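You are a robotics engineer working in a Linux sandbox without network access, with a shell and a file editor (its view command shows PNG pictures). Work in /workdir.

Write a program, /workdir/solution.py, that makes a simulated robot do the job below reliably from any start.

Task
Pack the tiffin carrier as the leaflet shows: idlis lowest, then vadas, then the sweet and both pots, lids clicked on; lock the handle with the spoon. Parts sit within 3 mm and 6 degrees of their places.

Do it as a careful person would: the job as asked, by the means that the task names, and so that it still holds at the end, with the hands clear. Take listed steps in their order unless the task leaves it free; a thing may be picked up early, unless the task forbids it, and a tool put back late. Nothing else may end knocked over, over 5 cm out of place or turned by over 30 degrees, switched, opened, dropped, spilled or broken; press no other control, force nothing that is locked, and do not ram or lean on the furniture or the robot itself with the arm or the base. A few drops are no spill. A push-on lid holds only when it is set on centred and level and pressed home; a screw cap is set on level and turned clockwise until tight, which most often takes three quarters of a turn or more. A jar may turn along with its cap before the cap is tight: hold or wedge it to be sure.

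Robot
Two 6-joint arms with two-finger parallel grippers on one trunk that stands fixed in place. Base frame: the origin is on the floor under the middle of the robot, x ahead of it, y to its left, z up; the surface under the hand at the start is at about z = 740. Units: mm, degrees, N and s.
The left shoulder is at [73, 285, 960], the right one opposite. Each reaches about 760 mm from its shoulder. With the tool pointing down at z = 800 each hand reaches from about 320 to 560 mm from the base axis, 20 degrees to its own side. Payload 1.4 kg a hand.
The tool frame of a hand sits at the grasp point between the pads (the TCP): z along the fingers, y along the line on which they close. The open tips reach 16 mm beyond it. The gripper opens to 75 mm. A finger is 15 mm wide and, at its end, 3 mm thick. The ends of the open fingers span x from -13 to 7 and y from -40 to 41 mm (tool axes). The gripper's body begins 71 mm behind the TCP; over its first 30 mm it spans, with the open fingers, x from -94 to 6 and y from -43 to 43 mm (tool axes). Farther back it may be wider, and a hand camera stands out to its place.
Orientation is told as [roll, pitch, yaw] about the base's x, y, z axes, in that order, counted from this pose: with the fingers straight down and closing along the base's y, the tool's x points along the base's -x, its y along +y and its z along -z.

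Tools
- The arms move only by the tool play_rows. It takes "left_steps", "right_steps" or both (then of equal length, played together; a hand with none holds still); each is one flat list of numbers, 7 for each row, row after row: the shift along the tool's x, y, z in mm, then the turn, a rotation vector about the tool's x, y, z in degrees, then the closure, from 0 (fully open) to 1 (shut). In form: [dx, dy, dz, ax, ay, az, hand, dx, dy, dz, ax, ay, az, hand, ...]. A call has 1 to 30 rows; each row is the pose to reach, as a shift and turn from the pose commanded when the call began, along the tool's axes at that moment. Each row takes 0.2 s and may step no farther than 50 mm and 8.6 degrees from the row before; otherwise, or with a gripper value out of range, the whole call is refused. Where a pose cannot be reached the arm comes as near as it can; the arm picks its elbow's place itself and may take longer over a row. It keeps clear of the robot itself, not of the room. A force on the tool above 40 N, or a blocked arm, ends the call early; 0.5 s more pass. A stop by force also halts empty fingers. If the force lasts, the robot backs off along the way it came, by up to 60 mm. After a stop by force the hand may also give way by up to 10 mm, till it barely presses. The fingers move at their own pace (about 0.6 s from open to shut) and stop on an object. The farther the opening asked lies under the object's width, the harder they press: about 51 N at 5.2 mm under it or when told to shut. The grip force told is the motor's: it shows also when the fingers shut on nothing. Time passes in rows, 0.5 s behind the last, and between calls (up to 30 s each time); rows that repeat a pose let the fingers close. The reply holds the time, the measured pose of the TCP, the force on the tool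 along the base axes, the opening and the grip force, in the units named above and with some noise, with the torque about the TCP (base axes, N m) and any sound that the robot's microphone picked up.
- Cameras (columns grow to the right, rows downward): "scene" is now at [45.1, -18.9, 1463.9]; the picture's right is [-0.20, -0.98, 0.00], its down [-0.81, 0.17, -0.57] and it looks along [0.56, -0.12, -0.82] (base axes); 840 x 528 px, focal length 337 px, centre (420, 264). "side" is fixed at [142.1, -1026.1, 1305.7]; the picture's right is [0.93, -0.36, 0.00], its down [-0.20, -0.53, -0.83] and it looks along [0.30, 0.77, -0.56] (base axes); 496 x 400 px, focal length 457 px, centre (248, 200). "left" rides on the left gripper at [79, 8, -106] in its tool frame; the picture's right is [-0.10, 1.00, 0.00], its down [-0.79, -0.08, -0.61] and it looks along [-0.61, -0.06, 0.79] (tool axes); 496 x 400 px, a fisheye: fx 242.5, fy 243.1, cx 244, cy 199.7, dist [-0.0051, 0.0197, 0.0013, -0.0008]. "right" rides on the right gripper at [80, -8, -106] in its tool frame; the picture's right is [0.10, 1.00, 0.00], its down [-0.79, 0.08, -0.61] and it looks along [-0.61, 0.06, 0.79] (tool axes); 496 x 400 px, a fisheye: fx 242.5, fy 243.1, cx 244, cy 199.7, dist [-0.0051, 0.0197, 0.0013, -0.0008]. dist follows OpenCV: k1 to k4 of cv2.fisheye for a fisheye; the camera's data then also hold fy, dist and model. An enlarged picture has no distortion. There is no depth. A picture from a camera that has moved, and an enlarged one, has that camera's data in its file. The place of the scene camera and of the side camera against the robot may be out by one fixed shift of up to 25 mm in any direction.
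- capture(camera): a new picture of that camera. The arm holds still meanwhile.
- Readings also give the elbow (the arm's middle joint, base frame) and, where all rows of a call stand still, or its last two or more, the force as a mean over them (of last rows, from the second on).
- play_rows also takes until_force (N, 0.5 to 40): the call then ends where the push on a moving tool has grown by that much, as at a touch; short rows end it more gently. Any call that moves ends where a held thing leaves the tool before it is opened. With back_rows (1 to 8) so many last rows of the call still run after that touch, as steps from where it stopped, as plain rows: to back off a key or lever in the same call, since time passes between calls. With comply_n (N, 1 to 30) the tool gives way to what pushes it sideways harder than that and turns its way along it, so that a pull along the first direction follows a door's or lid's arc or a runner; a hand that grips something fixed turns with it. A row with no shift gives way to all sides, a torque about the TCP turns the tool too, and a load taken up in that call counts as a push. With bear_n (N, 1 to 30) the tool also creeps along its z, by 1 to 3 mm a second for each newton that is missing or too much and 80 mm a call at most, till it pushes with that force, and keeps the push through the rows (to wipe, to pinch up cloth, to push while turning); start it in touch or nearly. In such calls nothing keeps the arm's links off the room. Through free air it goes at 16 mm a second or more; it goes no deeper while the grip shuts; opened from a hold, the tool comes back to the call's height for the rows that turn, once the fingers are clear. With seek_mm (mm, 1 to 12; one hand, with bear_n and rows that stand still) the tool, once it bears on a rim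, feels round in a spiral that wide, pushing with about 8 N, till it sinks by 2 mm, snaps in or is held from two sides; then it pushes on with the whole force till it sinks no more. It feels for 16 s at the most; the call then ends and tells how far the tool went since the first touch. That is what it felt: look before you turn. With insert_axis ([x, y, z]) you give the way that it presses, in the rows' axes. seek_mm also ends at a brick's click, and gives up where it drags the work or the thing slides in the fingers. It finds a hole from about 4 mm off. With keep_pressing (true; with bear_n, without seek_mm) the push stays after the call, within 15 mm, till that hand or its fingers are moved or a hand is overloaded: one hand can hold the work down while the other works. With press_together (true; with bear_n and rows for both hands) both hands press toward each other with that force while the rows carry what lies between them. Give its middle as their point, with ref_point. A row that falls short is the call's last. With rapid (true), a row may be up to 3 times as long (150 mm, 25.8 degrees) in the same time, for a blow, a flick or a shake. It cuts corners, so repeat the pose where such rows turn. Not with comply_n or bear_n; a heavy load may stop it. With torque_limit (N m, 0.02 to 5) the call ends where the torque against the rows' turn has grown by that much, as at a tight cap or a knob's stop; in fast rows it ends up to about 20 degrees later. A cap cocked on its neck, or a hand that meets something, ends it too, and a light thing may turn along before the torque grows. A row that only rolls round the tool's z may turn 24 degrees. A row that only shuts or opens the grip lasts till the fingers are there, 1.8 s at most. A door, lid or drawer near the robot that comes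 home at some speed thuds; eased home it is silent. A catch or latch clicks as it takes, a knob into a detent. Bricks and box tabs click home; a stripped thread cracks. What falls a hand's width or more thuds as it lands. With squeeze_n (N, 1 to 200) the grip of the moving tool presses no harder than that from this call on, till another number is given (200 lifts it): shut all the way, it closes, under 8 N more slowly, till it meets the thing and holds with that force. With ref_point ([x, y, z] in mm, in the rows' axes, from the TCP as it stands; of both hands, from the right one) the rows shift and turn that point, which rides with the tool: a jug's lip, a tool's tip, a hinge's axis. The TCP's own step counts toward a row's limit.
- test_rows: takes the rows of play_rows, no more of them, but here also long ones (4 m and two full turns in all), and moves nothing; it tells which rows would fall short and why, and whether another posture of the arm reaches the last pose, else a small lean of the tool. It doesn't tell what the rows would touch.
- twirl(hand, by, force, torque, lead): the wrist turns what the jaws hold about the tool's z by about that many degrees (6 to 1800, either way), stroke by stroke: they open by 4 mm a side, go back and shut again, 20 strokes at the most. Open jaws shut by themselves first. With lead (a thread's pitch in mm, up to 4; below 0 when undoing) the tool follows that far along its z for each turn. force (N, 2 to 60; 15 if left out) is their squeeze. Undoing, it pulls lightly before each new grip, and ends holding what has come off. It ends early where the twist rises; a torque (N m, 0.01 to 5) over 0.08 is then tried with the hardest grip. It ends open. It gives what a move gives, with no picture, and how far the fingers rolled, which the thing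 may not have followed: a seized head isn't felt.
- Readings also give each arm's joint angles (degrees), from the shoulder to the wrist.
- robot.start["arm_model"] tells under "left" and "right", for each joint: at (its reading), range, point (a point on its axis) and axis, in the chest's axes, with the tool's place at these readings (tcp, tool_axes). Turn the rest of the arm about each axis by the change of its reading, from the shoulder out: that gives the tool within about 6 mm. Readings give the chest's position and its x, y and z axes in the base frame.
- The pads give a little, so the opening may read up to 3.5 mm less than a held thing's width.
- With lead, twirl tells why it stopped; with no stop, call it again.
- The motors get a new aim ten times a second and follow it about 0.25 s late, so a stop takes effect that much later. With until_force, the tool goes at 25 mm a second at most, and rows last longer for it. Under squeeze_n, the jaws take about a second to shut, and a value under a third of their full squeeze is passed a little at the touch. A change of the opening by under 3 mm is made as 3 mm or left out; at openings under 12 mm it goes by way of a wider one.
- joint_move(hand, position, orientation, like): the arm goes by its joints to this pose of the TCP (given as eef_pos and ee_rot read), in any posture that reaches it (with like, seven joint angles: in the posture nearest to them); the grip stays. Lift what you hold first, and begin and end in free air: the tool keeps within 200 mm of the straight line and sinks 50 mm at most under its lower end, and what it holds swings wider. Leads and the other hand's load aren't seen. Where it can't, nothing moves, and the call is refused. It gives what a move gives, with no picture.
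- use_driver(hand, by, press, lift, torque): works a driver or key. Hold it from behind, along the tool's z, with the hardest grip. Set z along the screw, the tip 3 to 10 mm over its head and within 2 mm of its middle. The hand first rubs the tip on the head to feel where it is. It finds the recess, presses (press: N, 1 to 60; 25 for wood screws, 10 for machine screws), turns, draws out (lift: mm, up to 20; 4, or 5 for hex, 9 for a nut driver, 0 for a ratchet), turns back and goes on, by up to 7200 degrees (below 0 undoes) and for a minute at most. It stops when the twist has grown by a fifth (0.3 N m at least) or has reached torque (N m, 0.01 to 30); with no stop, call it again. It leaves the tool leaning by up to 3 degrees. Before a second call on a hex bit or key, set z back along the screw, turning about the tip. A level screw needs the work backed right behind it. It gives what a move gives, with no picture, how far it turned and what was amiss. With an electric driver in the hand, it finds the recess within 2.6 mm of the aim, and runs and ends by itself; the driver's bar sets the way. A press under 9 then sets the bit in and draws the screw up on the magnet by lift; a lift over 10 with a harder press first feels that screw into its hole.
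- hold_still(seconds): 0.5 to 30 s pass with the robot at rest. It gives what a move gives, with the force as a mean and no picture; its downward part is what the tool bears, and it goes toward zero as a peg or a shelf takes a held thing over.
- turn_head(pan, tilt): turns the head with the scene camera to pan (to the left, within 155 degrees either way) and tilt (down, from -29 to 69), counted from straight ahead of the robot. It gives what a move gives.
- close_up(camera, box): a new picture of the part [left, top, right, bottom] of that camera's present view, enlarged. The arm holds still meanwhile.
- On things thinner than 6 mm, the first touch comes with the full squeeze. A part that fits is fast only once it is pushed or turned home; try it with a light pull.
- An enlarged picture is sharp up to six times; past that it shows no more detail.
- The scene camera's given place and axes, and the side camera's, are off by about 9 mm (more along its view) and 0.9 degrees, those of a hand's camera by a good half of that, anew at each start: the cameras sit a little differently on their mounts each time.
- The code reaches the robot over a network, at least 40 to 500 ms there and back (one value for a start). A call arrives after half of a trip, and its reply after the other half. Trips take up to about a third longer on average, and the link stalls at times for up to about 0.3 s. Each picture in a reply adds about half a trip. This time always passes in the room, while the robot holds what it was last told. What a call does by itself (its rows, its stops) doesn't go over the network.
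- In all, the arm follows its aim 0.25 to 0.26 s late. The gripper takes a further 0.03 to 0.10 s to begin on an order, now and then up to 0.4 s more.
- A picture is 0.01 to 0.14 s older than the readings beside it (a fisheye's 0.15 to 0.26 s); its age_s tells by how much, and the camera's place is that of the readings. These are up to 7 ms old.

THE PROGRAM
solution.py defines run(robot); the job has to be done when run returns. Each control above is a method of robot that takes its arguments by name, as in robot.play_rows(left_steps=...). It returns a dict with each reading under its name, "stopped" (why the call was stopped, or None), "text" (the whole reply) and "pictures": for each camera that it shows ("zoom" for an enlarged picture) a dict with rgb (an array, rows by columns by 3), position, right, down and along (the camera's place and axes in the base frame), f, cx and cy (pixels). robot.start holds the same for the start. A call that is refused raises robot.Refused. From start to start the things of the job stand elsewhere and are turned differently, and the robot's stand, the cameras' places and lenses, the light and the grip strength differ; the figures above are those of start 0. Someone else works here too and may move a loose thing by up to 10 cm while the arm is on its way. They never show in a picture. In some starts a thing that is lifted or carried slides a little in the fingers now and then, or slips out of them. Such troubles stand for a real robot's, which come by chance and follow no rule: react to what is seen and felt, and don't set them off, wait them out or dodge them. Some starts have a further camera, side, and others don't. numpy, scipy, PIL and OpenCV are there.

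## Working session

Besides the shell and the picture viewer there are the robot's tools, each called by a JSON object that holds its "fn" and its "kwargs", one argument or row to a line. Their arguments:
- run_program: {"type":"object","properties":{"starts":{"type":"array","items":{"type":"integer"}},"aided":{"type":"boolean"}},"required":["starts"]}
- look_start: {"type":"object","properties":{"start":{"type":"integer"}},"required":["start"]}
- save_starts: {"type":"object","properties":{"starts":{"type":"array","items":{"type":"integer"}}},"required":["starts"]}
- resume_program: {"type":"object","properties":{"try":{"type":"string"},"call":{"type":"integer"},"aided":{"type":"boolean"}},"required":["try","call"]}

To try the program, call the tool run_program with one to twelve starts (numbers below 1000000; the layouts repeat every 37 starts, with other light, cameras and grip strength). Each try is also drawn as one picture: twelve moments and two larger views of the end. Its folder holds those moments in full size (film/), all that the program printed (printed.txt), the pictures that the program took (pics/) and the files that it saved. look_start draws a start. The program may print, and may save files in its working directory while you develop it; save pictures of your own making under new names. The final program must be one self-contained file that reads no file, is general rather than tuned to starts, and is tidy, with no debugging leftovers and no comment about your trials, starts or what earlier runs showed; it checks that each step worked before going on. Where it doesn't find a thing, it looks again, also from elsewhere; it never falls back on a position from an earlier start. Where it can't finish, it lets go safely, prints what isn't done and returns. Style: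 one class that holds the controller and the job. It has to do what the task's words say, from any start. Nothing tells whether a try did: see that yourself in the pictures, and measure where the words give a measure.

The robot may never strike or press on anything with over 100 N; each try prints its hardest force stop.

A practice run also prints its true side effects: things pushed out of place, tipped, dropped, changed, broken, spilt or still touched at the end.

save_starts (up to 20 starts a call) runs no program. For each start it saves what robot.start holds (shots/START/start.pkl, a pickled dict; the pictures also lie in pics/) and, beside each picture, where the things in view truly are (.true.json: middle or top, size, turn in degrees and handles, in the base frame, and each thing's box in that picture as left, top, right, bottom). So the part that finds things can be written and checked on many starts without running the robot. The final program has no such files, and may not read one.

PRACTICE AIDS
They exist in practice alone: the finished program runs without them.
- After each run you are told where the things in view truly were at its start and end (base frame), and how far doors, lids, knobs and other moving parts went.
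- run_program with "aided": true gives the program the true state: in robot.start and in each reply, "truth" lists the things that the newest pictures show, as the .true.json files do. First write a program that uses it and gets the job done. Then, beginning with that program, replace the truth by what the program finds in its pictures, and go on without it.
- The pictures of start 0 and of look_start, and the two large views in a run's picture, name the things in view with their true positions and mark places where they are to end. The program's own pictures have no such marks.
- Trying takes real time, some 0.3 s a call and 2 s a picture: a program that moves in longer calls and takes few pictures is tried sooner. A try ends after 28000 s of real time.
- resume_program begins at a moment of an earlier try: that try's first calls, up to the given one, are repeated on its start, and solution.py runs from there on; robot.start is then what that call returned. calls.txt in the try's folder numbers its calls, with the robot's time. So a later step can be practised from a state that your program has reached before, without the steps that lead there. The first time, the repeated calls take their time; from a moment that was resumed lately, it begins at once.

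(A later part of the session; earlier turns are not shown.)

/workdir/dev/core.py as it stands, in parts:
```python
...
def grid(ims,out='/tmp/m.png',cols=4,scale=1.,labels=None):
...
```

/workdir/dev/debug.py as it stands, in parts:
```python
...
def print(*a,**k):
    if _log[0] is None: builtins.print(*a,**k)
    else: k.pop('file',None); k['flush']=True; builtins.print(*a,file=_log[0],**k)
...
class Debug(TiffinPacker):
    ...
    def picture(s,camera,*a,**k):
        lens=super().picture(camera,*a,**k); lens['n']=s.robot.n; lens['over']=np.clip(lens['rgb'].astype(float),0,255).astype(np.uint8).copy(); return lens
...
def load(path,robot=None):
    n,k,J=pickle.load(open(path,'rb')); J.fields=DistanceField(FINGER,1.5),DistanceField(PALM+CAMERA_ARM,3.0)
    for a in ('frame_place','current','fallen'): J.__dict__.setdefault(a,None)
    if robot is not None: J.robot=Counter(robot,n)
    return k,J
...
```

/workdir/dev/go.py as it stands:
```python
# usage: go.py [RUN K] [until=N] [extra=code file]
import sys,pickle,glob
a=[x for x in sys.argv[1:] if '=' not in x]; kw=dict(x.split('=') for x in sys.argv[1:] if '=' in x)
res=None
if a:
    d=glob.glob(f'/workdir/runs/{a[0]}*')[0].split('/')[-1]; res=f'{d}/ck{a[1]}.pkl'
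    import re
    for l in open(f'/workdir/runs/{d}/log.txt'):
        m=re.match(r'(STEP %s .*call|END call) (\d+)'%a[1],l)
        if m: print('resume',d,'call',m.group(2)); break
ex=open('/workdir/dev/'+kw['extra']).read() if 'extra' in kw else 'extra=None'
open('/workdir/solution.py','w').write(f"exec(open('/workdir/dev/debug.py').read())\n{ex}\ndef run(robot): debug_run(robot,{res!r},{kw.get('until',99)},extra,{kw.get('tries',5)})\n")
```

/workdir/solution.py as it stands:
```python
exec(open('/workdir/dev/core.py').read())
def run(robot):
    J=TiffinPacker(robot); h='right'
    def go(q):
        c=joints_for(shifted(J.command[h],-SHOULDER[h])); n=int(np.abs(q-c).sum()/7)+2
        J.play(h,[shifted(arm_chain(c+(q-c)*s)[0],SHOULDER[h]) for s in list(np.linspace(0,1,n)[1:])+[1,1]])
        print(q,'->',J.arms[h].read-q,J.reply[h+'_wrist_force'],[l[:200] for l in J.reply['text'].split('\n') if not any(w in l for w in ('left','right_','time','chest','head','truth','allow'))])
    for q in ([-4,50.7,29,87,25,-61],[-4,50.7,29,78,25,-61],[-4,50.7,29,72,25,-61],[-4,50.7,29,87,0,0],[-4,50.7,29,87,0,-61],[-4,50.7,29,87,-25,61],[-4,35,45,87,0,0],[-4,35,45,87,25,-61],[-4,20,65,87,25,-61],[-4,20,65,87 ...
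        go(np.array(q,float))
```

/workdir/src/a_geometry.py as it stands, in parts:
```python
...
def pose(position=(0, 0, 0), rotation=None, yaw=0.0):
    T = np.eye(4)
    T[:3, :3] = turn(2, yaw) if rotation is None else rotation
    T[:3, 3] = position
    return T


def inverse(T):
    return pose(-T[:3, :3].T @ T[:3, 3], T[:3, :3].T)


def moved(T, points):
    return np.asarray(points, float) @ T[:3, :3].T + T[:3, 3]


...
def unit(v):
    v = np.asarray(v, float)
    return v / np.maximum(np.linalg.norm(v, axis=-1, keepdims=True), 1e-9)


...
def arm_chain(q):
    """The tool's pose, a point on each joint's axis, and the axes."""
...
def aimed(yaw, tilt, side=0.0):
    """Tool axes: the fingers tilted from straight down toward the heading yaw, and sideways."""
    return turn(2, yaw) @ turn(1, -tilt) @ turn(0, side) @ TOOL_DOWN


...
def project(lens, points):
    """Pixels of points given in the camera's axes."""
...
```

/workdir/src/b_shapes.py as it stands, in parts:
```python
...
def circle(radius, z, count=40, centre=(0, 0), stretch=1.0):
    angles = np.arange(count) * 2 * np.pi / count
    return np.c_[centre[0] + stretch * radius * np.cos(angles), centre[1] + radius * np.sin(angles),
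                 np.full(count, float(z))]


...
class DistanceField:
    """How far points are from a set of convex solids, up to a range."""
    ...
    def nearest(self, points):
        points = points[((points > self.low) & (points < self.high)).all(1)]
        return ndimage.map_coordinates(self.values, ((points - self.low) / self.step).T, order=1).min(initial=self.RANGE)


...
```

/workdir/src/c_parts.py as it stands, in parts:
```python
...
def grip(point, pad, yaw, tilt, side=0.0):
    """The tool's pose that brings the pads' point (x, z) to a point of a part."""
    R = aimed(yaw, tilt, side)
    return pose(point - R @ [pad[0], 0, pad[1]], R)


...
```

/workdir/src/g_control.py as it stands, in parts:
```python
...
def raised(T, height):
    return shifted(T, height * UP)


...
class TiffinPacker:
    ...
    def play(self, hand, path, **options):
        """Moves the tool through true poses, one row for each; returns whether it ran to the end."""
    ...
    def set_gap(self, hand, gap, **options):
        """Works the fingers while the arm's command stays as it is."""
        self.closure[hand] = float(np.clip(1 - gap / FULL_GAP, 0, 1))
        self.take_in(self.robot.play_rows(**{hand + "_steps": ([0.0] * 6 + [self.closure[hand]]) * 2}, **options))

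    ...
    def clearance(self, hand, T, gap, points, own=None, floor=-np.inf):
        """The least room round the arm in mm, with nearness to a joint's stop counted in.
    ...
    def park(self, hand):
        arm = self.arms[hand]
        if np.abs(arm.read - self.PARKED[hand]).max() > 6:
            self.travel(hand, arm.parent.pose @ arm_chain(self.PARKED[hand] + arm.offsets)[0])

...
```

View /workdir/dev/leaflet.png

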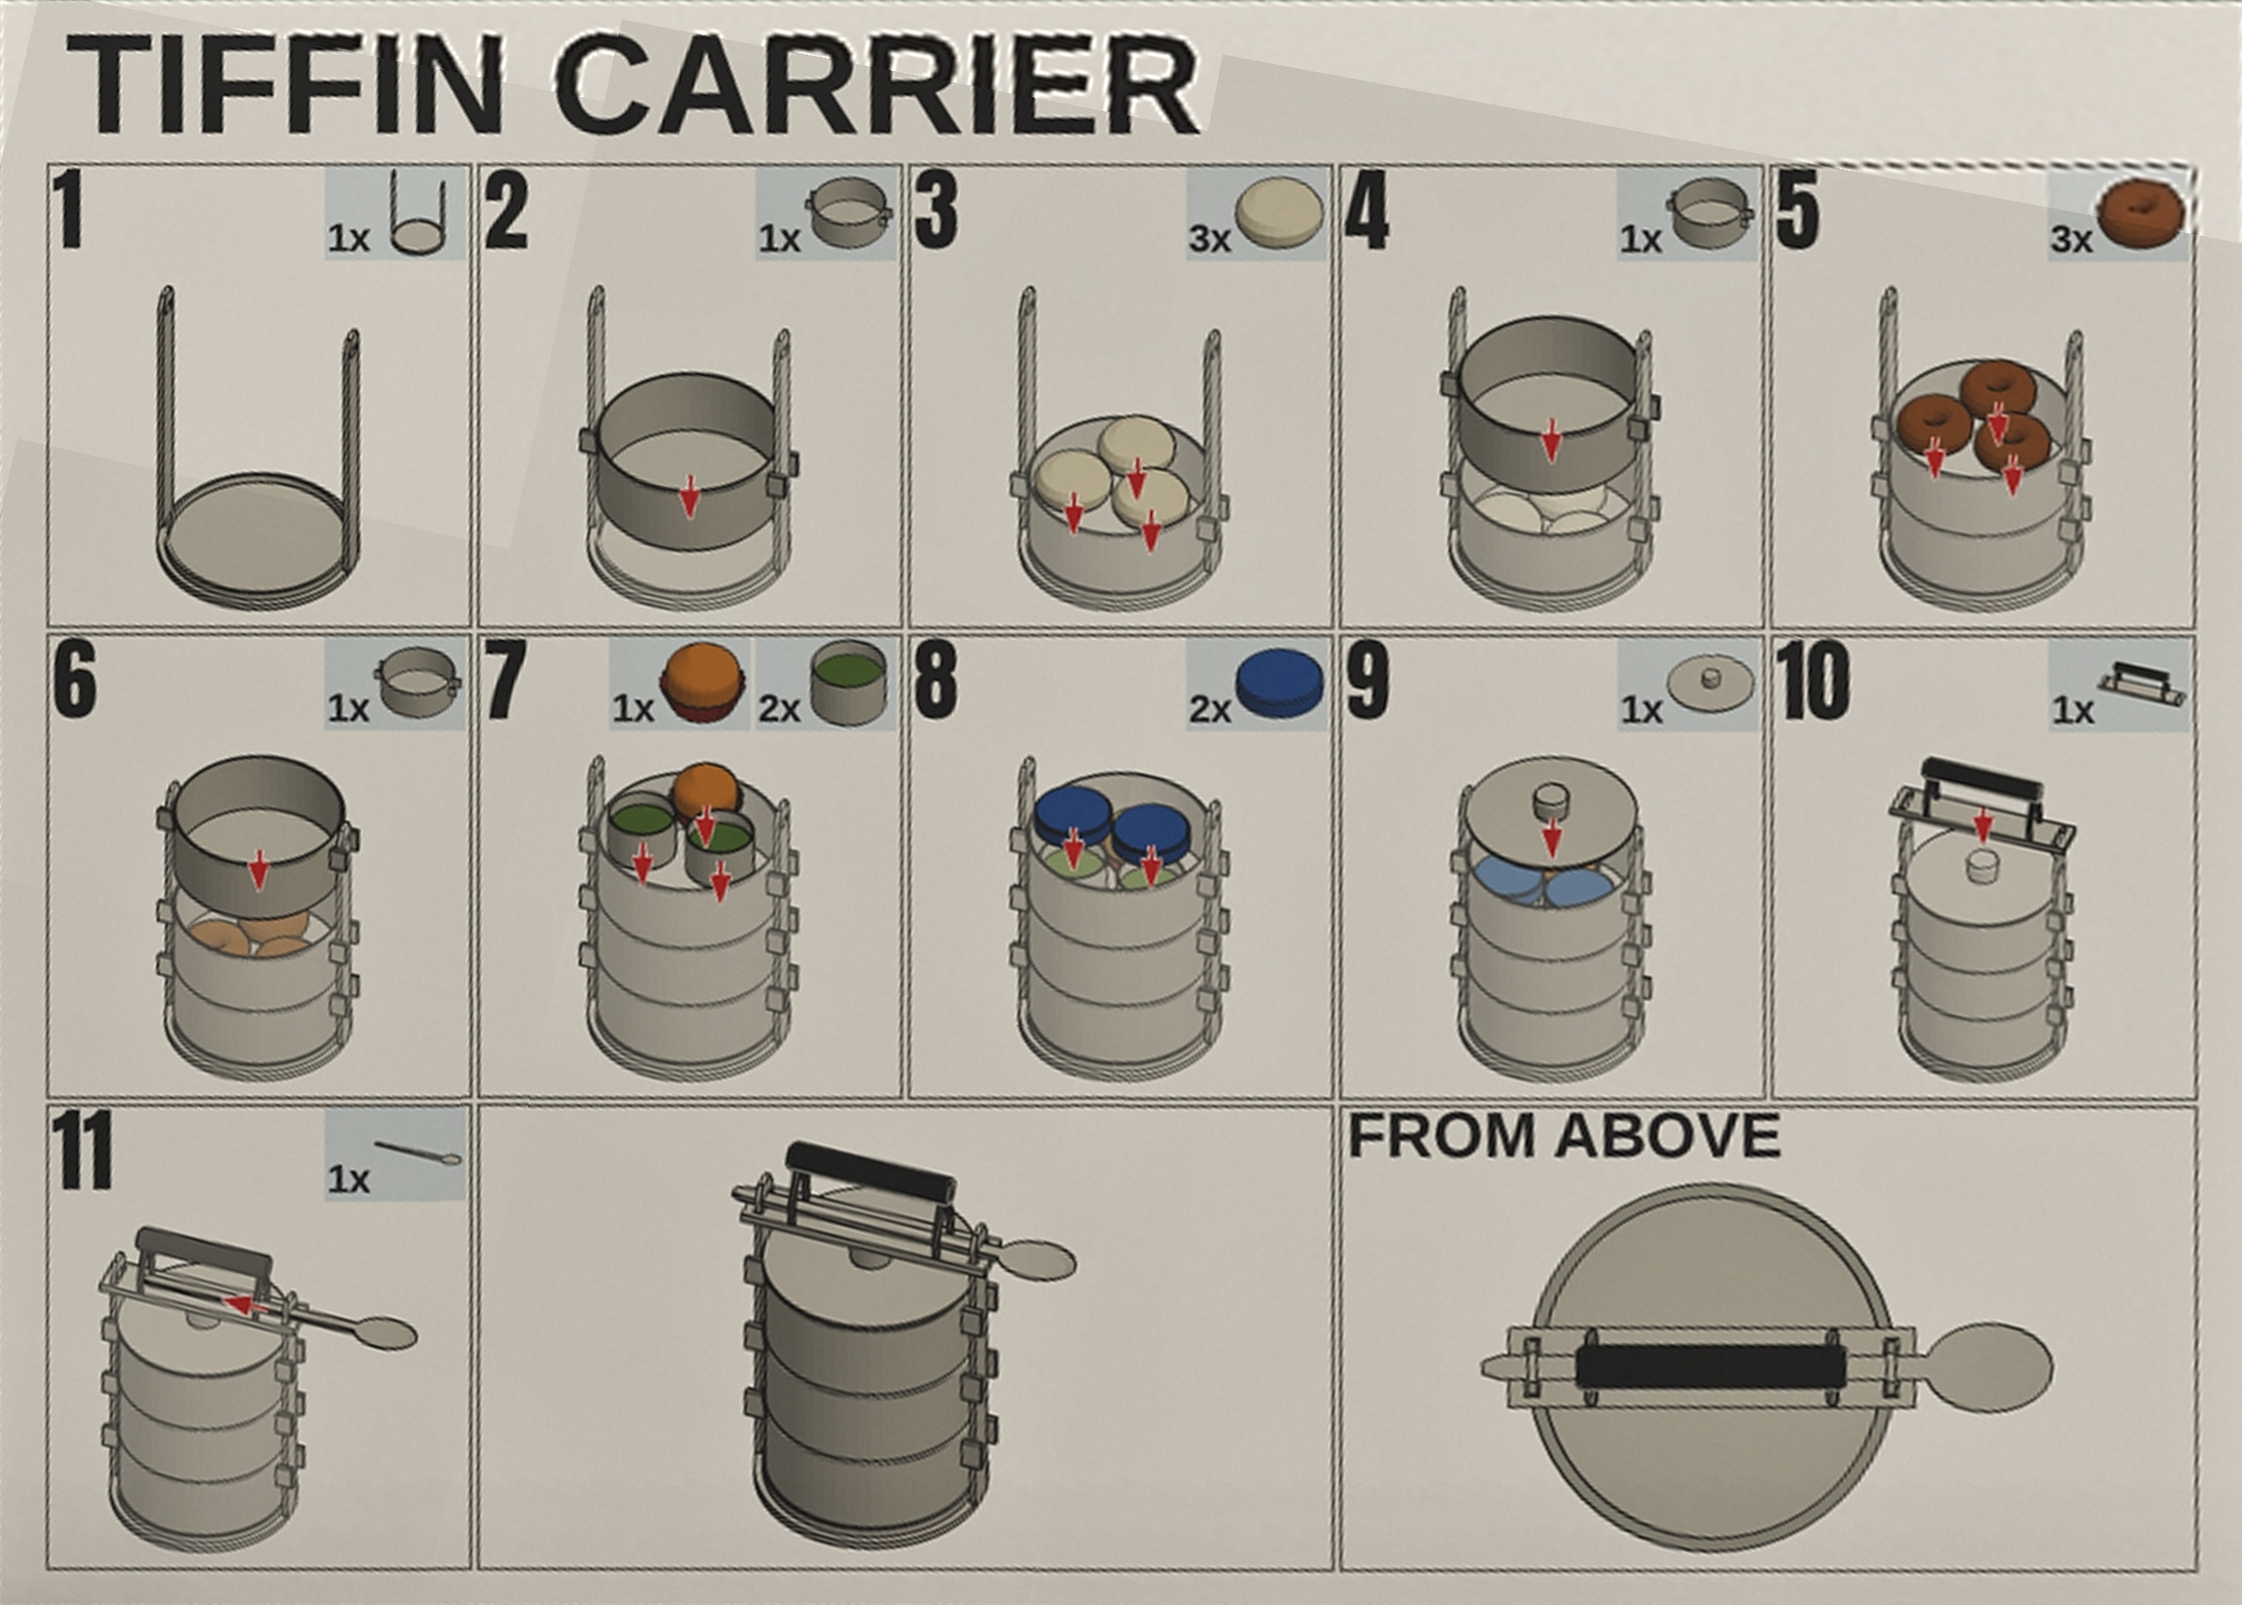

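```bash
cd /workdir; grep -v -E '^      (~)|^      [a-z]+[0-9]? |^  File|^    [a-z ~]' runs/017_start0/log.txt | cut -c1-220 | head -220
```

```text
STEP 0 finding the parts call 0 t 0 real 0 cpu 2
STEP 1 checking the hands call 25 t 14 real 76 cpu 19
STEP 2 the frame call 59 t 104 real 158 cpu 26
  #59 TAKE tin1 right tilt 32 side 0 room 39/8 at [596 -11 740]
  #81 taken True in hand off [-0.6 -0.6 0.4 -0.6 0.1 1.3]
  #93 TAKE frame0 right tilt 15 side 0 room 20/39 at [496 -197 740]
  #105 taken True in hand off [0.7 -0.1 -1.6 0.2 -0.2 0.5]
   TRUE in frame: frame[0.0 0.0 93.0]y0t0
STEP 3 the tin for the idlis call 117 t 202 real 276 cpu 41
  #117 TAKE tin0 left tilt 52 side 0 room 16/16 at [564 194 740]
  #131 taken True in hand off [0.2 0.0 1.1 0.1 0.1 0.2]
  #145 TAKE tin0 right tilt 32 side 0 room 39/13 at [499 -214 740]
  #161 taken True in hand off [0.2 0.2 0.5 -0.4 -0.0 -0.2]
   #222 NOTE seat [0.85 0.61 3.86]
   #226 NOTE tin off [-1.02 -0.27 0.70 0.23 0.60 0.53]
   TRUE in frame: frame[0.0 0.0 93.0]y0t0 tin[-1.4 0.0 30.0]y0t0
STEP 4 the first idli call 226 t 376 real 507 cpu 58
  #226 TAKE idli0 left tilt 30 side 8 room 16/6 at [378 -2 744]
   #240 STOPPED play_rows: stopped in row 2 (left hand): the held thing left the tool; the commanded pose is now the measured one
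   #240 TEXT stopped in row 2 (left hand): the held thing left the tool; the commanded pose is now the measured one
  #242 taken True in hand off [0.6 0.0 0.4 -0.5 2.7 -0.0]
   #269 NOTE seat [0.91 -1.52 3.90]
   #275 NOTE idli off [12.61 33.91 0.03]
   #275 NOTE push [-15.63 32.65 -0.00] 0.00 [-115.58 0.00 0.00]
  #275 TAKE idli0 left tilt 32 side 8 room 5/6 at [547 3 747]
  #290 taken True in hand off [0.4 0.0 0.7 0.3 0.2 0.1]
   #332 NOTE seat [1.98 -1.41 7.72]
   #338 NOTE idli off [14.77 36.99 0.33]
   #338 NOTE push [-16.47 36.28 -0.00] 0.00 [-114.42 0.00 0.00]
  #338 TAKE idli0 left tilt 32 side 8 room 5/6 at [547 -1 747]
   #362 STOPPED play_rows: stopped in row 2 (left hand): the held thing left the tool; the commanded pose is now the measured one
   #362 TEXT stopped in row 2 (left hand): the held thing left the tool; the commanded pose is now the measured one
  #364 taken True in hand off [2.2 0.8 -1.8 1.4 0.6 0.5]
   TROUBLE something is in the way of the idli @ <module>/run/debug_run/attempt/put_piece/set_in
the first idli: something is in the way of the idli
  #370 RECOVER 1
   TRUE in frame: frame[0.0 -0.0 93.0]y0t0 tin[-1.4 0.0 30.0]y0t0 idli[-12.5 11.5 82.0]y56t2
  #407 TAKE idli0 left tilt 30 side 8 room 9/6 at [624 103 740]
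  #419 taken True in hand off [-0.9 -0.4 3.0 -0.1 1.8 -0.1]
   #454 NOTE seat [-1.36 0.39 2.73]
   #460 NOTE idli off [13.71 29.64 0.01]
   #460 NOTE push [-11.77 30.47 -0.00] 1.83 [190.00 41.00 7.00]
   #488 NOTE idli off [-4.18 10.65 0.15]
   #488 NOTE push [-10.78 3.83 -0.00] 0.00 [-160.44 0.00 0.00]
   TROUBLE the idli is out of reach @ attempt/put_piece/set_in/fetch/move_aside/pull_nearer
the first idli: the idli is out of reach
Traceback (most recent call last):
RuntimeError: gave up at the first idli
```

```bash
cd /workdir; cat dev/core.py | head -40; cat > dev/t_direct.py <<'EOF'
exec(open('/workdir/dev/core.py').read())
from scipy.optimize import differential_evolution
F=DistanceField(FINGER,1.0),DistanceField(PALM+CAMERA_ARM,2.0)
def obstacles(level,others,kind):
    fl=BASE_FLOOR+level*TIN_PITCH
    pts=[moved(pose(),SHAPES['frame'].skin), np.vstack([circle(56.3,z+fl,240) for z in (52,47,42,31,20,8)])]
    for o in others: pts.append(SHAPES[kind].skin+o+[0,0,fl])
    return np.vstack(pts),fl
def room(T,gap,pts):
    l=moved(inverse(T),pts)
    return F[0].nearest(np.c_[l[:,0],np.abs(l[:,1])-gap/2,l[:,2]]), F[1].nearest(l)
def solve(level,spot,others,leanmin,sidemax,gap=50.5,kind='idli',h=11,seed=0):
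    pts,fl=obstacles(level,others,kind)
    def T_of(v):
        yaw,tilt,side,px=v
        R=aimed(yaw,tilt,side)
        return grip(spot+[0,0,fl+h],(px,12.5),yaw,tilt,side)
    def f(v):
        T=T_of(v); a,b=room(T,gap,pts)
        ln=np.arcsin(T[1,2])/DEG
        return -(min(a,b-1)-0.5*max(0,leanmin-ln))
    r=differential_evolution(f,[(0,180),(-15,45),(-sidemax,sidemax),(-1,3.5)],seed=seed,maxiter=40,popsize=14,tol=1e-3,polish=False)
    T=T_of(r.x); up=[min(room(raised(T,z),gap,pts)) for z in (5,10,20,40,60,90)]; ax=[min(room(T@pose((0,0,-z)),gap,pts)) for z in (5,10,20,40,60,90)]
    print(level,spot[:2],'lean>=',leanmin,'side<=',sidemax,'->',np.round(r.x,1),'room',np.round(room(T,gap,pts),1),'leanY %.0f'%(np.arcsin(T[1,2])/DEG),'up',np.round(up,0),'axis',np.round(ax,0),flush=True)
for sidemax in (8,12,16,20):
    for lm in (0,15,22):
        solve(0,FRONT_RIGHT,[FRONT_LEFT],lm,sidemax)
for lm in (0,20,30): solve(0,BACK,[FRONT_LEFT,FRONT_RIGHT],lm,8)
EOF
python dev/t_direct.py
```

```text
import os; os.environ["OPENBLAS_NUM_THREADS"]="1"
import pickle, json, glob, time, sys
_src=''.join(open(f).read() for f in sorted(glob.glob('/workdir/src/*.py'))); _f=f'/tmp/all_{hash(_src)%1000 if 0 else 0}.py'; open(_f,'w').write(_src); exec(compile(_src,_f,'exec'))
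np.set_printoptions(precision=2,suppress=True,linewidth=200)
from PIL import Image, ImageDraw
def grid(ims,out='/tmp/m.png',cols=4,scale=1.,labels=None):
    ims=[Image.fromarray(np.clip(i,0,255).astype(np.uint8)) for i in ims]
    if scale!=1: ims=[i.resize((int(i.width*scale),int(i.height*scale)),Image.LANCZOS) for i in ims]
    w=max(i.width for i in ims); h=max(i.height for i in ims); rows=(len(ims)+cols-1)//cols
    M=Image.new('RGB',(w*min(cols,len(ims)),h*rows))
    for k,i in enumerate(ims):
        if labels is not None: ImageDraw.Draw(i).text((3,3),str(labels[k]),fill=(255,255,0))
        M.paste(i,((k%cols)*w,(k//cols)*h))
    M.save(out)
def draw(im,fit,ok=True):
    for u,s in zip(fit.line.pixels,fit.support):
        x,y=int(u[0]),int(u[1]); im[y,x]=im[y-1,x]=((0,255,0) if ok else (255,255,0)) if s>.4 else (255,0,255)
KIND={'tiffin frame':'frame','tiffin tin':'tin','idli':'idli','vada':'vada','chutney pot':'pot','laddoo sweet':'laddoo','tiffin lid':'lid','carrying handle':'handle','tiffin spoon':'spoon'}
def survey_data():
    out={}
    for d in glob.glob('/workdir/runs/013_start*')+glob.glob('/workdir/runs/009_start*'):
        L=pickle.load(open(d+'/log.pkl','rb')); P=[e for e in L if e['kind']=='pic' and e['h']=='scene']
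        out[int(d.split('start')[1])]=([e['pic'] for e in P],P[0]['truth'] or L[0]['r']['truth'])
    return dict(sorted(out.items()))
0 [ 26. -15.] lean>= 0 side<= 8 -> [54.3 41.1  7.8  3.5] room [-0.2  2.6] leanY 37 up [-1. -1. -1. -1.  7. 14.] axis [-0. -0.  1.  5. 13. 27.]
0 [ 26. -15.] lean>= 15 side<= 8 -> [54.1 42.2  7.9  3.5] room [-0.2  4.1] leanY 38 up [-1. -1. -1. -1.  7. 14.] axis [-0. -0.  1.  5. 13. 26.]
0 [ 26. -15.] lean>= 22 side<= 8 -> [54.5 40.4  7.7  3.5] room [-0.2  1.7] leanY 37 up [-1. -1. -1. -1.  7. 13.] axis [-0. -0.  1.  5. 13. 28.]
0 [ 26. -15.] lean>= 0 side<= 12 -> [53.5 44.4  8.2  3.5] room [-0.2  8.7] leanY 40 up [-1. -1. -1. -1.  8. 15.] axis [-0. -0.  1.  5. 11. 24.]
0 [ 26. -15.] lean>= 15 side<= 12 -> [54.5 40.5  7.7  3.5] room [-0.2  1.8] leanY 37 up [-1. -1. -1. -1.  7. 13.] axis [-0. -0.  1.  5. 13. 28.]
0 [ 26. -15.] lean>= 22 side<= 12 -> [54.3 41.4  7.8  3.5] room [-0.2  3.1] leanY 38 up [-1. -1. -1. -1.  7. 14.] axis [-0. -0.  1.  5. 13. 27.]
0 [ 26. -15.] lean>= 0 side<= 16 -> [53.9 42.8  8.   3.5] room [-0.2  5.5] leanY 39 up [-1. -1. -1. -1.  7. 15.] axis [-0. -0.  1.  5. 13. 26.]
0 [ 26. -15.] lean>= 15 side<= 16 -> [54.3 41.6  7.8  3.5] room [-0.2  3.4] leanY 38 up [-1. -1. -1. -1.  7. 14.] axis [-0. -0.  1.  5. 13. 27.]
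0 [ 26. -15.] lean>= 22 side<= 16 -> [54.5 40.4  7.7  3.5] room [-0.2  1.6] leanY 37 up [-1. -1. -1. -1.  7. 13.] axis [-0. -0.  1.  5. 13. 28.]
0 [ 26. -15.] lean>= 0 side<= 20 -> [54.5 40.6  7.7  3.5] room [-0.2  1.9] leanY 37 up [-1. -1. -1. -1.  7. 13.] axis [-0. -0.  1.  5. 13. 27.]
0 [ 26. -15.] lean>= 15 side<= 20 -> [54.3 41.7  7.7  3.5] room [-0.2  3.6] leanY 38 up [-1. -1. -1. -1.  7. 14.] axis [-0. -0.  1.  5. 13. 27.]
0 [ 26. -15.] lean>= 22 side<= 20 -> [54.7 39.9  7.6  3.5] room [-0.2  0.8] leanY 37 up [-1. -1. -1. -1.  6. 12.] axis [-0. -0.  1.  4. 12. 28.]
0 [ 0. 30.] lean>= 0 side<= 8 -> [90.  43.4 -0.   2.7] room [ 6.9 16.6] leanY 43 up [ 7.  7.  8. 10. 10. 10.] axis [ 8.  9.  9. 10. 10. 12.]
0 [ 0. 30.] lean>= 20 side<= 8 -> [90.  43.2 -0.   2.4] room [ 6.9 16.6] leanY 43 up [ 7.  7.  8. 10. 10. 10.] axis [ 8.  8.  8. 10. 10. 12.]
0 [ 0. 30.] lean>= 30 side<= 8 -> [90.  43.4 -0.   2.6] room [ 6.9 16.6] leanY 43 up [ 7.  7.  8. 10. 10. 10.] axis [ 8.  8.  8. 10. 10. 12.]
```

```bash
cd /workdir; grep -n -E 'gap left|TAKE|taken|TROUBLE|STOPPED|NOTE' runs/017_start13/log.txt | sed -n '1,200p' | grep -A60 'TAKE idli' | cut -c1-170 | head -70
```

```text
253:  #219 TAKE idli0 left tilt 30 side 8 room 15/6 at [398 174 744]
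255:      #222 gap left 64 {} -> 64.0 F 0.0
264:   #239 STOPPED play_rows: stopped in row 2 (left hand): the held thing left the tool; the commanded pose is now the measured one
266:      #239 gap left 46 {'squeeze_n': 6.0} -> 45.1 F 7.7
268:  #241 taken True in hand off [-0.7 0.0 -1.0 -1.2 2.3 0.3]
283:   #278 NOTE seat [-0.38 -0.48 3.25]
284:      #279 gap left 53 {} -> 52.9 F 0.2
288:   #284 NOTE idli off [13.42 32.42 0.04]
289:   #284 NOTE push [-19.99 28.82 -0.00] 0.00 [-124.75 0.00 0.00]
290:  #284 TAKE idli0 left tilt 30 side 8 room 5/6 at [477 -95 746]
291:      #285 gap left 54 {} -> 52.9 F 0.1
297:   #301 STOPPED play_rows: stopped in row 2 (left hand): the held thing left the tool; the commanded pose is now the measured one
299:      #301 gap left 46 {'squeeze_n': 6.0} -> 44.5 F 10.5
301:  #303 taken True in hand off [1.7 0.3 1.4 0.4 -0.5 0.5]
314:   #336 NOTE seat [-0.40 0.36 1.50]
315:      #337 gap left 53 {} -> 53.5 F 0.1
319:   #342 NOTE idli off [11.88 26.77 -0.08]
320:   #342 NOTE push [-16.19 24.39 0.00] 4.41 [190.00 41.00 7.00]
321:      #343 gap left 0 {'squeeze_n': 10} -> 0.0 F 0.0
332:   #363 NOTE idli off [1.39 7.34 0.24]
333:   #363 NOTE push [-5.46 5.09 -0.00] 5.81 [190.00 41.00 7.00]
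334:      #364 gap left 0 {'squeeze_n': 10} -> 0.0 F 0.0
345:   #389 NOTE idli off [-0.45 1.28 0.24]
348:  #389 TAKE idli1 left tilt 30 side -6 room 14/5 at [390 252 744]
349:      #390 gap left 64 {} -> 64.5 F 0.1
356:      #402 gap left 46 {'squeeze_n': 6.0} -> 45.4 F 0.1
357:      #403 gap left 51 {} -> 51.2 F 0.0
358:      #404 gap left 45 {'squeeze_n': 6.0} -> 45.4 F 0.1
359:      #405 gap left 51 {} -> 51.4 F 0.1
360:      #406 gap left 44 {'squeeze_n': 6.0} -> 45.4 F 0.1
361:      #407 gap left 51 {} -> 51.4 F 0.1
362:      #408 gap left 64 {} -> 64.5 F 0.0
363:  #409 taken False
364:  #409 TAKE idli1 left tilt 30 side -6 room 14/5 at [390 252 744]
365:      #410 gap left 64 {} -> 64.5 F 0.1
370:      #417 gap left 46 {'squeeze_n': 6.0} -> 45.4 F 0.1
371:      #418 gap left 51 {} -> 51.4 F 0.0
372:      #419 gap left 45 {'squeeze_n': 6.0} -> 44.3 F 0.1
373:      #420 gap left 51 {} -> 51.4 F 0.1
374:      #421 gap left 44 {'squeeze_n': 6.0} -> 42.2 F 3.9
376:  #423 taken True in hand off [4.1 -0.7 -1.1 1.1 1.1 -1.5]
396:   #460 NOTE seat [-0.57 0.32 0.78]
397:      #461 gap left 53 {} -> 53.3 F 0.2
402:   TROUBLE the idli does not lie in the tin as it should @ <module>/run/debug_run/attempt/put_piece/check_tin
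431:   TROUBLE the idli does not lie in the tin as it should @ <module>/run/debug_run/attempt/put_piece/check_tin
```

```bash
cd /workdir; for d in runs/00[2-7]* runs/01[0-2]*; do echo $d $(ls $d/pics | wc -l) $(ls $d | tr '\n' ' '); done; sed -n 1,40p dev/solids0.py | cut -c1-220; cat dev/plot.py
```

```text
runs/002_start0 36 calls.txt film film.png pics printed.txt solution.py
runs/003_start0 14 calls.txt film film.png pics printed.txt solution.py
runs/004_start0 64 calls.txt film film.png log.pkl pics printed.txt solution.py
runs/004_start37 64 calls.txt film film.png log.pkl pics printed.txt solution.py
runs/005_start3 10 calls.txt film film.png pics printed.txt solution.py
runs/006_start3 32 calls.txt film film.png log.pkl pics printed.txt solution.py
runs/007_start0 120 calls.txt film film.png log.pkl pics printed.txt solution.py
runs/010_start0 72 calls.txt film film.png log.pkl pics printed.txt solution.py
runs/011_start0 8 calls.txt film film.png out.pkl pics printed.txt solution.py
runs/012_start0 8 calls.txt film film.png out.pkl pics printed.txt solution.py
JOINT_PLAY=np.array([.3,.4,.4,.5,.5,.5]); PLAY_RANGE=150.; PLAY_STROKE=30.
def thick(z): return np.interp(z,[-66,-61,-46.6,-11.6,16],[24,23,22.3,7.6,2.8])
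def back(z): return np.interp(z,[-66,-50,-47,-40,-26,16],[-95,-95,-74,-57,-41,-5.4])
_Z=[16,-11.6,-26,-40,-50,-68]
FING=[np.vstack([box((back(z),6.5),(0,thick(z)),(z,)) for z in _Z[i:i+2]]) for i in range(len(_Z)-1)]
BODY=[box((-94,6),(-43,43),(-68,-84)),np.vstack([circle(29,z,12,(-44,0)) for z in(-83,-205)])]
def pl(L): return np.array([planes_of(c) for c in L])
def move_planes(T,S):
    n=S[...,:3]@T[:3,:3].T; return np.concatenate([n,(S[...,3]-n@T[:3,3])[...,None]],-1)
_F=pl(FING); _B=pl(BODY)
def gripper_solids(gap):
    a=move_planes(pose((0,gap/2,0)),_F); return np.concatenate([a,a*[1,-1,1,1],_B])
SOL=dict(tin=pl(wall(56.5,57,0,50)),frame=pl(both_ends([box((60,62),(-8.5,8.5),(0,184))])),lid=pl([lathe([(10,0),(10,23)],12)]),
 handle=pl([lathe([(7,-46),(7,46)],12)[:,[2,1,0]]+[0,0,42]]),spoon=np.zeros((0,22,4)),pot=pl([lathe([(20,0),(20,28)],16)]),cap=pl([lathe([(22,0),(22,9)],16)]),
 idli=pl([lathe([(20,3),(20,17)],16)]),vada=pl([lathe([(20,3),(20,17)],16)]),laddoo=pl([lathe([(19,3),(19,27)],16)]))
KIND={'tiffin frame':'frame','tiffin tin':'tin','idli':'idli','vada':'vada','chutney pot':'pot','laddoo sweet':'laddoo','tiffin lid':'lid','carrying handle':'handle','tiffin spoon':'spoon'}
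import cv2,numpy as np
def panel(series,w=330,h=210,title='',xl=None,yl=None,lines=True):
    im=np.full((h,w,3),255,np.uint8); X=np.concatenate([s[0] for s in series]); Y=np.concatenate([s[1] for s in series])
    xl=xl or (X.min()-1e-3,X.max()+1e-3); yl=yl or (Y.min()-1e-3,Y.max()+1e-3)
    P=lambda x,y:(int(8+(x-xl[0])/(xl[1]-xl[0])*(w-16)),int(h-8-(y-yl[0])/(yl[1]-yl[0])*(h-26)))
    cv2.line(im,P(xl[0],0),P(xl[1],0),(200,200,200)); cv2.line(im,P(0,yl[0]),P(0,yl[1]),(200,200,200))
    for s,c in zip(series,[(0,0,0),(0,0,220),(0,150,0),(220,0,0),(200,0,200),(0,160,200)]*3):
        p=[P(x,y) for x,y in zip(*s)]
        for q in p: cv2.circle(im,q,2,c,-1)
        if lines:
            for a,b in zip(p,p[1:]): cv2.line(im,a,b,c)
    cv2.putText(im,f'{title} x{xl[0]:.1f}..{xl[1]:.1f} y{yl[0]:.1f}..{yl[1]:.1f}',(2,12),0,.4,(0,0,0)); cv2.rectangle(im,(0,0),(w-1,h-1),(0,0,0)); return im
def save(rows,f='/tmp/m.png'): cv2.imwrite(f,np.vstack([np.hstack(r) for r in rows]))
```

View /workdir/start0/pics/000_side.png

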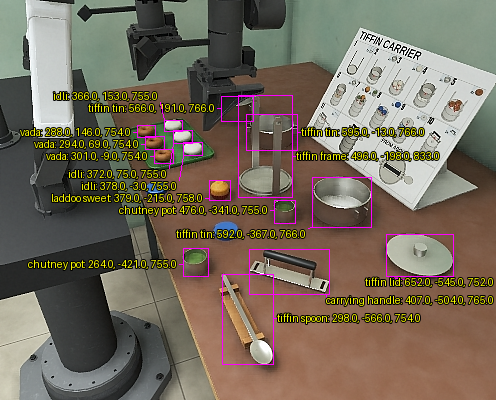

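```bash
cd /workdir; cat > dev/x2.py <<'EOF'
def extra(J):
    out=[]; hand='right'; arm=J.arms[hand]; J.park('left'); J.set_gap(hand,50)
    eye=J.cameras['scene'].position; rng=np.random.default_rng(0)
    for want in ((1,0,0),(-1,0,0),(0,1,0),(-.7,.7,0),(.7,.7,0),(0,0,-1),(-.5,0,-.85),(0,.6,-.8)):
        best=None
        for _ in range(6000):
            q=np.r_[rng.uniform(-10,40),rng.uniform(-20,60),rng.uniform(50,140),rng.uniform(-75,75),rng.uniform(-75,75),rng.uniform(-110,110)]
            T=arm.parent.pose@arm_chain(q)[0]; c=moved(T,[-30,0,-30])
            if not(330<c[0]<520 and -330<c[1]<50 and 1020<c[2]<1200): continue
            s=T[:3,:3].T@unit(c-eye); s[1]=abs(s[1]); v=s@unit(want)
            if (best is None or v>best[0]) and J.clearance(hand,T,50,J.obstacles(hand))>25: best=(v,q,T)
        print(want,best[:2])
        q0=arm.read+arm.offsets; n=int(np.abs(best[1]-q0).max()/4)+1
        J.play(hand,[arm.parent.pose@arm_chain(q)[0] for q in np.linspace(q0,best[1],n+1)[1:]]+[best[2]]*2)
        lens=J.picture('scene',moved(arm.pose,[-30,0,-35]),95)
        out.append(({k:v for k,v in lens.items() if k not in('image','over')},inverse(J.cameras['scene'].pose)@arm.pose,arm.gap))
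        pickle.dump(out,open('grip.pkl','wb'))
EOF
python dev/go.py 017_start0 2 until=2 extra=x2.py
```

```text
resume 017_start0 call 59
```

{"fn": "resume_program", "kwargs": {
  "try": "017_start0",
  "call": 59,
  "aided": true
}}

```text
start 0: the program ran to its end; ended at 194 s after 26 calls; force stops 0; side effects: none; picture: runs/021_start0/film.png
truly, at the start (base frame, mm): tiffin frame middle [496.0, -198.0, 833.0], turned 89.0 degrees; tiffin tin middle [595.0, -13.0, 766.0], turned -27.0 degrees; tiffin tin middle [592.0, -367.0, 766.0], turned 97.0 degrees; tiffin tin middle [566.0, 191.0, 766.0], turned -54.0 degrees; idli middle [366.0, 153.0, 755.0], turned -85.0 degrees; vada middle [288.0, 146.0, 754.0], turned -85.0 degrees; idli middle [372.0, 75.0, 755.0], turned -85.0 degrees; vada middle [294.0, 69.0, 754.0], turned -85.0 degrees; idli middle [378.0, -3.0, 755.0], turned -85.0 degrees; vada middle [301.0, -9.0, 754.0], turned -85.0 degrees; chutney pot middle [264.0, -421.0, 755.0], turned -159.0 degrees; chutney pot middle [476.0, -341.0, 755.0], turned 57.0 degrees; laddoo sweet middle [379.0, -215.0, 758.0], turned -168.0 degrees; tiffin lid middle [652.0, -545.0, 752.0], turned 178.0 degrees; carrying handle middle [407.0, -504.0, 765.0], turned 135.0 degrees; tiffin spoon middle [298.0, -566.0, 754.0], turned -90.0 degrees
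truly, at the end (base frame, mm): tiffin frame middle [496.0, -198.0, 833.0], turned 89.0 degrees; tiffin tin middle [595.0, -13.0, 766.0], turned -27.0 degrees; tiffin tin middle [592.0, -367.0, 766.0], turned 97.0 degrees; tiffin tin middle [566.0, 191.0, 766.0], turned -54.0 degrees; idli middle [366.0, 153.0, 755.0], turned -85.0 degrees; vada middle [288.0, 146.0, 754.0], turned -85.0 degrees; idli middle [372.0, 75.0, 755.0], turned -85.0 degrees; vada middle [294.0, 69.0, 754.0], turned -85.0 degrees; idli middle [378.0, -3.0, 755.0], turned -85.0 degrees; vada middle [301.0, -9.0, 754.0], turned -85.0 degrees; chutney pot middle [264.0, -421.0, 755.0], turned -159.0 degrees; chutney pot middle [476.0, -341.0, 755.0], turned 57.0 degrees; laddoo sweet middle [379.0, -215.0, 758.0], turned -168.0 degrees; tiffin lid middle [652.0, -545.0, 752.0], turned 178.0 degrees; carrying handle middle [407.0, -504.0, 765.0], turned 135.0 degrees; tiffin spoon middle [298.0, -566.0, 754.0], turned -90.0 degrees
```

```bash
cd /workdir; cat runs/021_start0/log.txt | cut -c1-150; cat > dev/t_grip.py <<'EOF'
exec(open('/workdir/dev/core.py').read())
D=pickle.load(open('/workdir/runs/021_start0/grip.pkl','rb')); ims=[]
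for lens,T,gap in D:
    im=(255*(lens['rgb']/255.)**0.55).astype(np.uint8).copy()
    if len(sys.argv)>1:
      for sgn in (1,-1):
        for s in FINGER_SECTIONS:
            c=(s+[0,gap/2,0])*[1,sgn,1]; p=project(lens,moved(T,c[ConvexHull(c[:,:2]).vertices]))
            cv2.polylines(im,[(p*8).astype(np.int32)],True,(255,0,0) if sgn>0 else (0,90,255),1,cv2.LINE_AA,3)
    h,w=im.shape[:2]; ims.append(im[:,(w-h)//2:(w+h)//2])
print(im.shape)
grid(ims,cols=4,scale=480/h)
EOF
python dev/t_grip.py
```

```text
END call 59 t 0 real 0
      #60 gap right 50 {} -> 50.0 F 0.1
(1, 0, 0) (np.float64(0.9947936780672492), array([  3.44,   9.52, 126.25, -74.71,  58.5 , -36.36]))
(-1, 0, 0) (np.float64(0.999361162184468), array([-5.96, 23.76, 91.1 , 51.22, 72.43, 55.24]))
(0, 1, 0) (np.float64(0.9978952913017791), array([  1.76, -12.88, 139.23, -52.46,  52.33,  49.15]))
(-0.7, 0.7, 0) (np.float64(0.9952273447771689), array([ 34.21,  -5.39, 137.62, -64.32,  29.24, 107.16]))
(0.7, 0.7, 0) (np.float64(0.9982623135259052), array([  4.42,  -5.41, 139.52, -57.28,  55.24, -83.36]))
(0, 0, -1) (np.float64(0.23167008844554138), array([ 16.42,  -6.28, 132.61, -61.75,  71.8 , -75.61]))
(-0.5, 0, -0.85) (np.float64(0.5074533038765303), array([  2.87,   6.53, 111.71, -24.36,  71.78, 108.84]))
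(0, 0.6, -0.8) (np.float64(0.7189256683744463), array([ 27.71,   4.03, 124.34, -70.66,  66.44, -90.63]))
(528, 840, 3)
```

View /tmp/m.png

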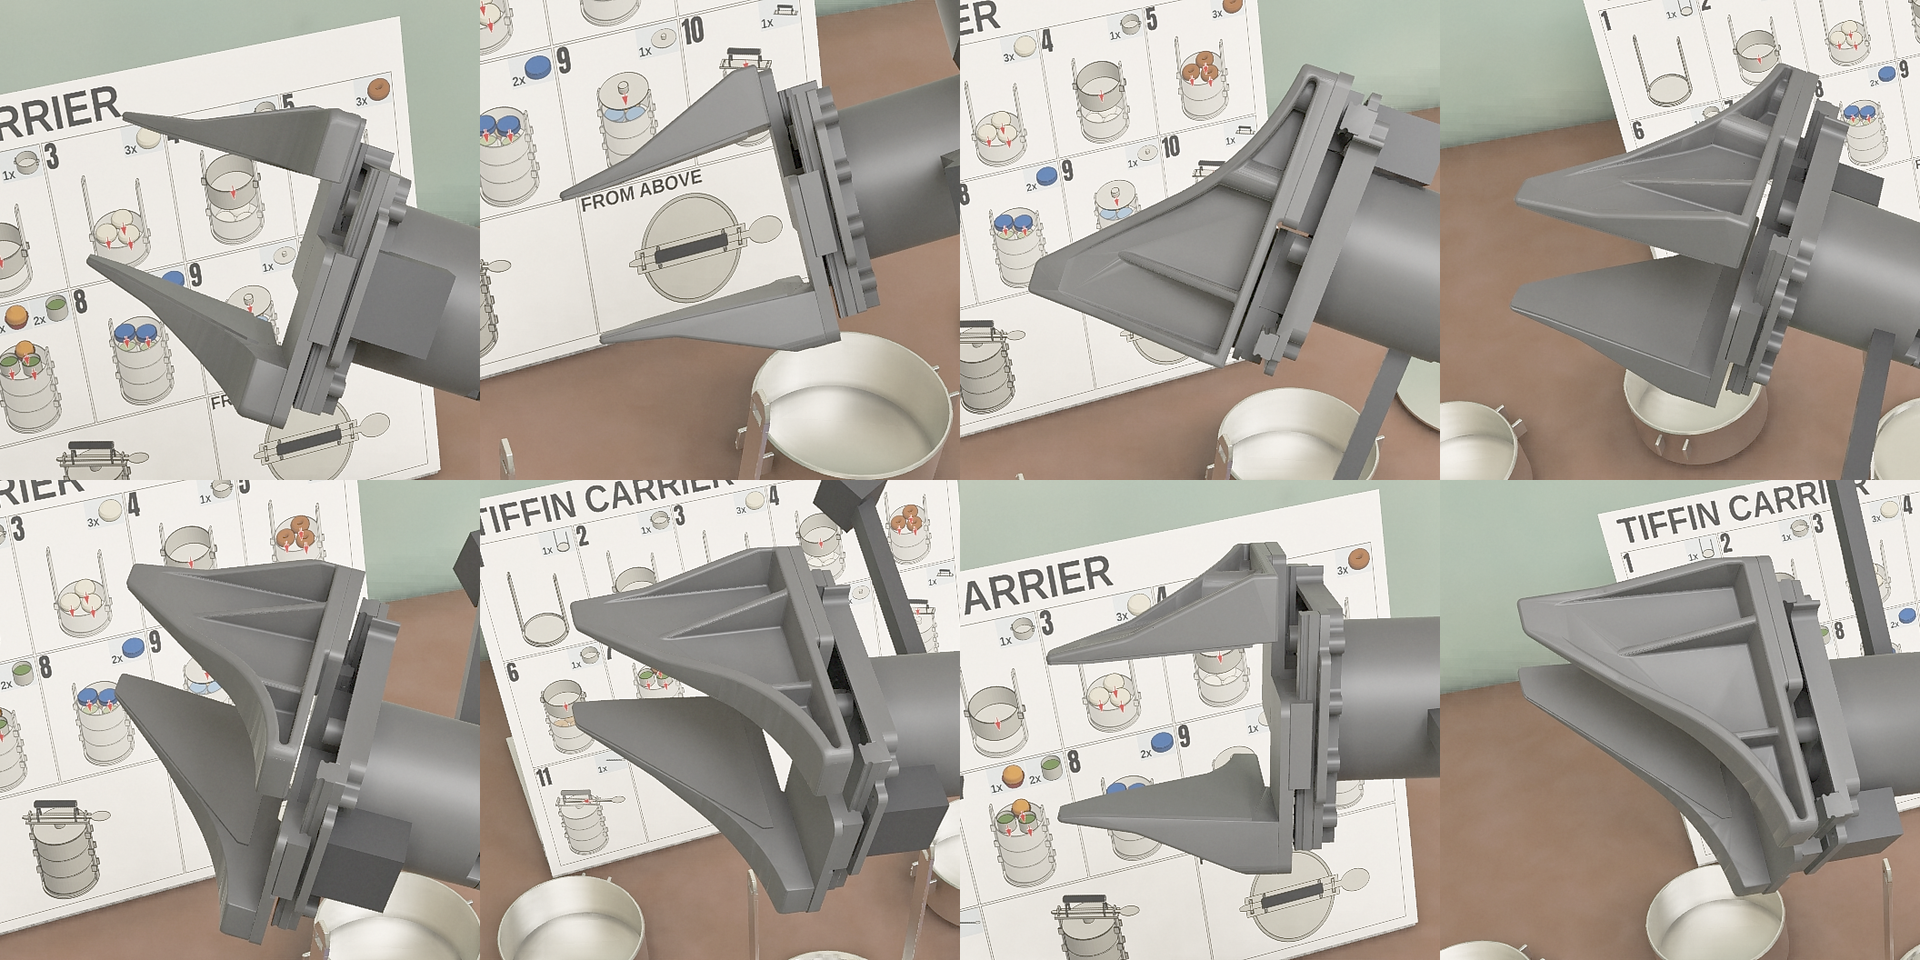

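```bash
cd /workdir; grep -h -E "gap (left|right) .*squeeze" runs/01[4-9]*/log.txt runs/01[4-9]*/printed.txt | cut -c1-120 | sort | uniq | awk '{print}' | head -50; for d in runs/010* runs/011* runs/012* runs/015* runs/016*; do echo == $d; grep -n -i -E "squeeze" $d/solution.py | cut -c1-260 | head -8; head -c 1500 $d/printed.txt; done
```

```text
      #103 gap right 0 {'squeeze_n': 40.0} -> 17.6 F 37.6
      #103 gap right 0 {'squeeze_n': 40.0} -> 2.9 F 35.0
      #110 gap left 64 {'squeeze_n': 200} -> 64.4 F 0.1
      #123 gap left 0 {'squeeze_n': 1} -> 46.8 F 1.7
      #123 gap left 0 {'squeeze_n': 40.0} -> 3.4 F 46.9
      #126 gap right 0 {'squeeze_n': 40.0} -> 3.8 F 51.1
      #128 gap left 0 {'squeeze_n': 2} -> 45.6 F 4.2
      #130 gap left 0 {'squeeze_n': 40.0} -> 4.4 F 51.0
      #132 gap left 0 {'squeeze_n': 3} -> 44.6 F 8.7
      #133 gap right 0 {'squeeze_n': 40.0} -> 3.1 F 36.3
      #136 gap left 0 {'squeeze_n': 3.5} -> 45.4 F 5.6
      #140 gap left 0 {'squeeze_n': 5} -> 46.0 F 3.1
      #140 gap right 0 {'squeeze_n': 40.0} -> 3.1 F 35.2
      #144 gap left 0 {'squeeze_n': 2} -> 45.8 F 3.3
      #148 gap left 0 {'squeeze_n': 2} -> 44.8 F 8.2
      #155 gap left 64 {'squeeze_n': 200} -> 64.0 F 0.0
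      #159 gap right 0 {'squeeze_n': 40.0} -> 3.2 F 50.9
      #159 gap right 0 {'squeeze_n': 40.0} -> 3.4 F 43.3
      #167 gap left 0 {'squeeze_n': 2} -> 46.8 F 2.7
      #172 gap left 0 {'squeeze_n': 3.5} -> 45.6 F 4.6
      #176 gap left 0 {'squeeze_n': 2} -> 46.8 F 1.0
      #183 gap left 64 {'squeeze_n': 200} -> 64.0 F 0.1
      #183 gap right 0 {'squeeze_n': 40.0} -> 3.1 F 36.2
      #193 gap left 0 {'squeeze_n': 45} -> 37.6 F 37.6
      #200 gap left 0 {'squeeze_n': 10} -> 0.0 F 39.6
      #212 gap left 0 {'squeeze_n': 10} -> 0.0 F 39.5
      #216 gap left 0 {'squeeze_n': 3.5} -> 44.6 F 9.4
      #238 gap left 46 {'squeeze_n': 6.0} -> 45.5 F 4.8
      #239 gap left 46 {'squeeze_n': 6.0} -> 45.1 F 7.7
      #240 gap left 46 {'squeeze_n': 6.0} -> 45.8 F 4.5
      #288 gap left 46 {'squeeze_n': 6.0} -> 45.4 F 5.2
      #300 gap right 0 {'squeeze_n': 40.0} -> 3.1 F 34.4
      #301 gap left 46 {'squeeze_n': 6.0} -> 44.5 F 10.5
      #343 gap left 0 {'squeeze_n': 10} -> 0.0 F 0.0
      #362 gap left 46 {'squeeze_n': 6.0} -> 45.2 F 7.4
      #364 gap left 0 {'squeeze_n': 10} -> 0.0 F 0.0
      #402 gap left 46 {'squeeze_n': 6.0} -> 45.4 F 0.1
      #404 gap left 45 {'squeeze_n': 6.0} -> 45.4 F 0.1
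      #406 gap left 44 {'squeeze_n': 6.0} -> 45.4 F 0.1
      #417 gap left 46 {'squeeze_n': 6.0} -> 45.4 F 0.1
      #417 gap left 46 {'squeeze_n': 6.0} -> 45.8 F 3.0
      #419 gap left 45 {'squeeze_n': 6.0} -> 44.3 F 0.1
      #421 gap left 44 {'squeeze_n': 6.0} -> 42.2 F 3.9
      #461 gap left 0 {'squeeze_n': 10} -> 0.0 F 11.0
      #66 gap right 0 {'squeeze_n': 40.0} -> 17.5 F 35.6
      #69 gap right 0 {'squeeze_n': 3.5} -> 45.8 F 3.2
      #69 gap right 0 {'squeeze_n': 40.0} -> 3.2 F 33.8
      #79 gap right 0 {'squeeze_n': 40.0} -> 3.2 F 51.6
      #83 gap right 0 {'squeeze_n': 40.0} -> 2.7 F 52.0
      #89 gap right 0 {'squeeze_n': 40.0} -> 2.8 F 46.2
== runs/010_start0
== runs/011_start0
== runs/012_start0
== runs/015_start0
FAILED Trouble('no clear way for the left arm')
== runs/016_start0
12:        J.travel(h,raised(T,45)); J.set_gap(h,64,squeeze_n=200); J.look_at(h,thing)
17:            J.set_gap(h,0,squeeze_n=f); still(2)
24:        T=pose((*xy,TABLE+25),aimed(0,tilt)); J.set_gap(h,0,squeeze_n=10); J.travel(h,raised(T,50)); J.reach(h,T)
```

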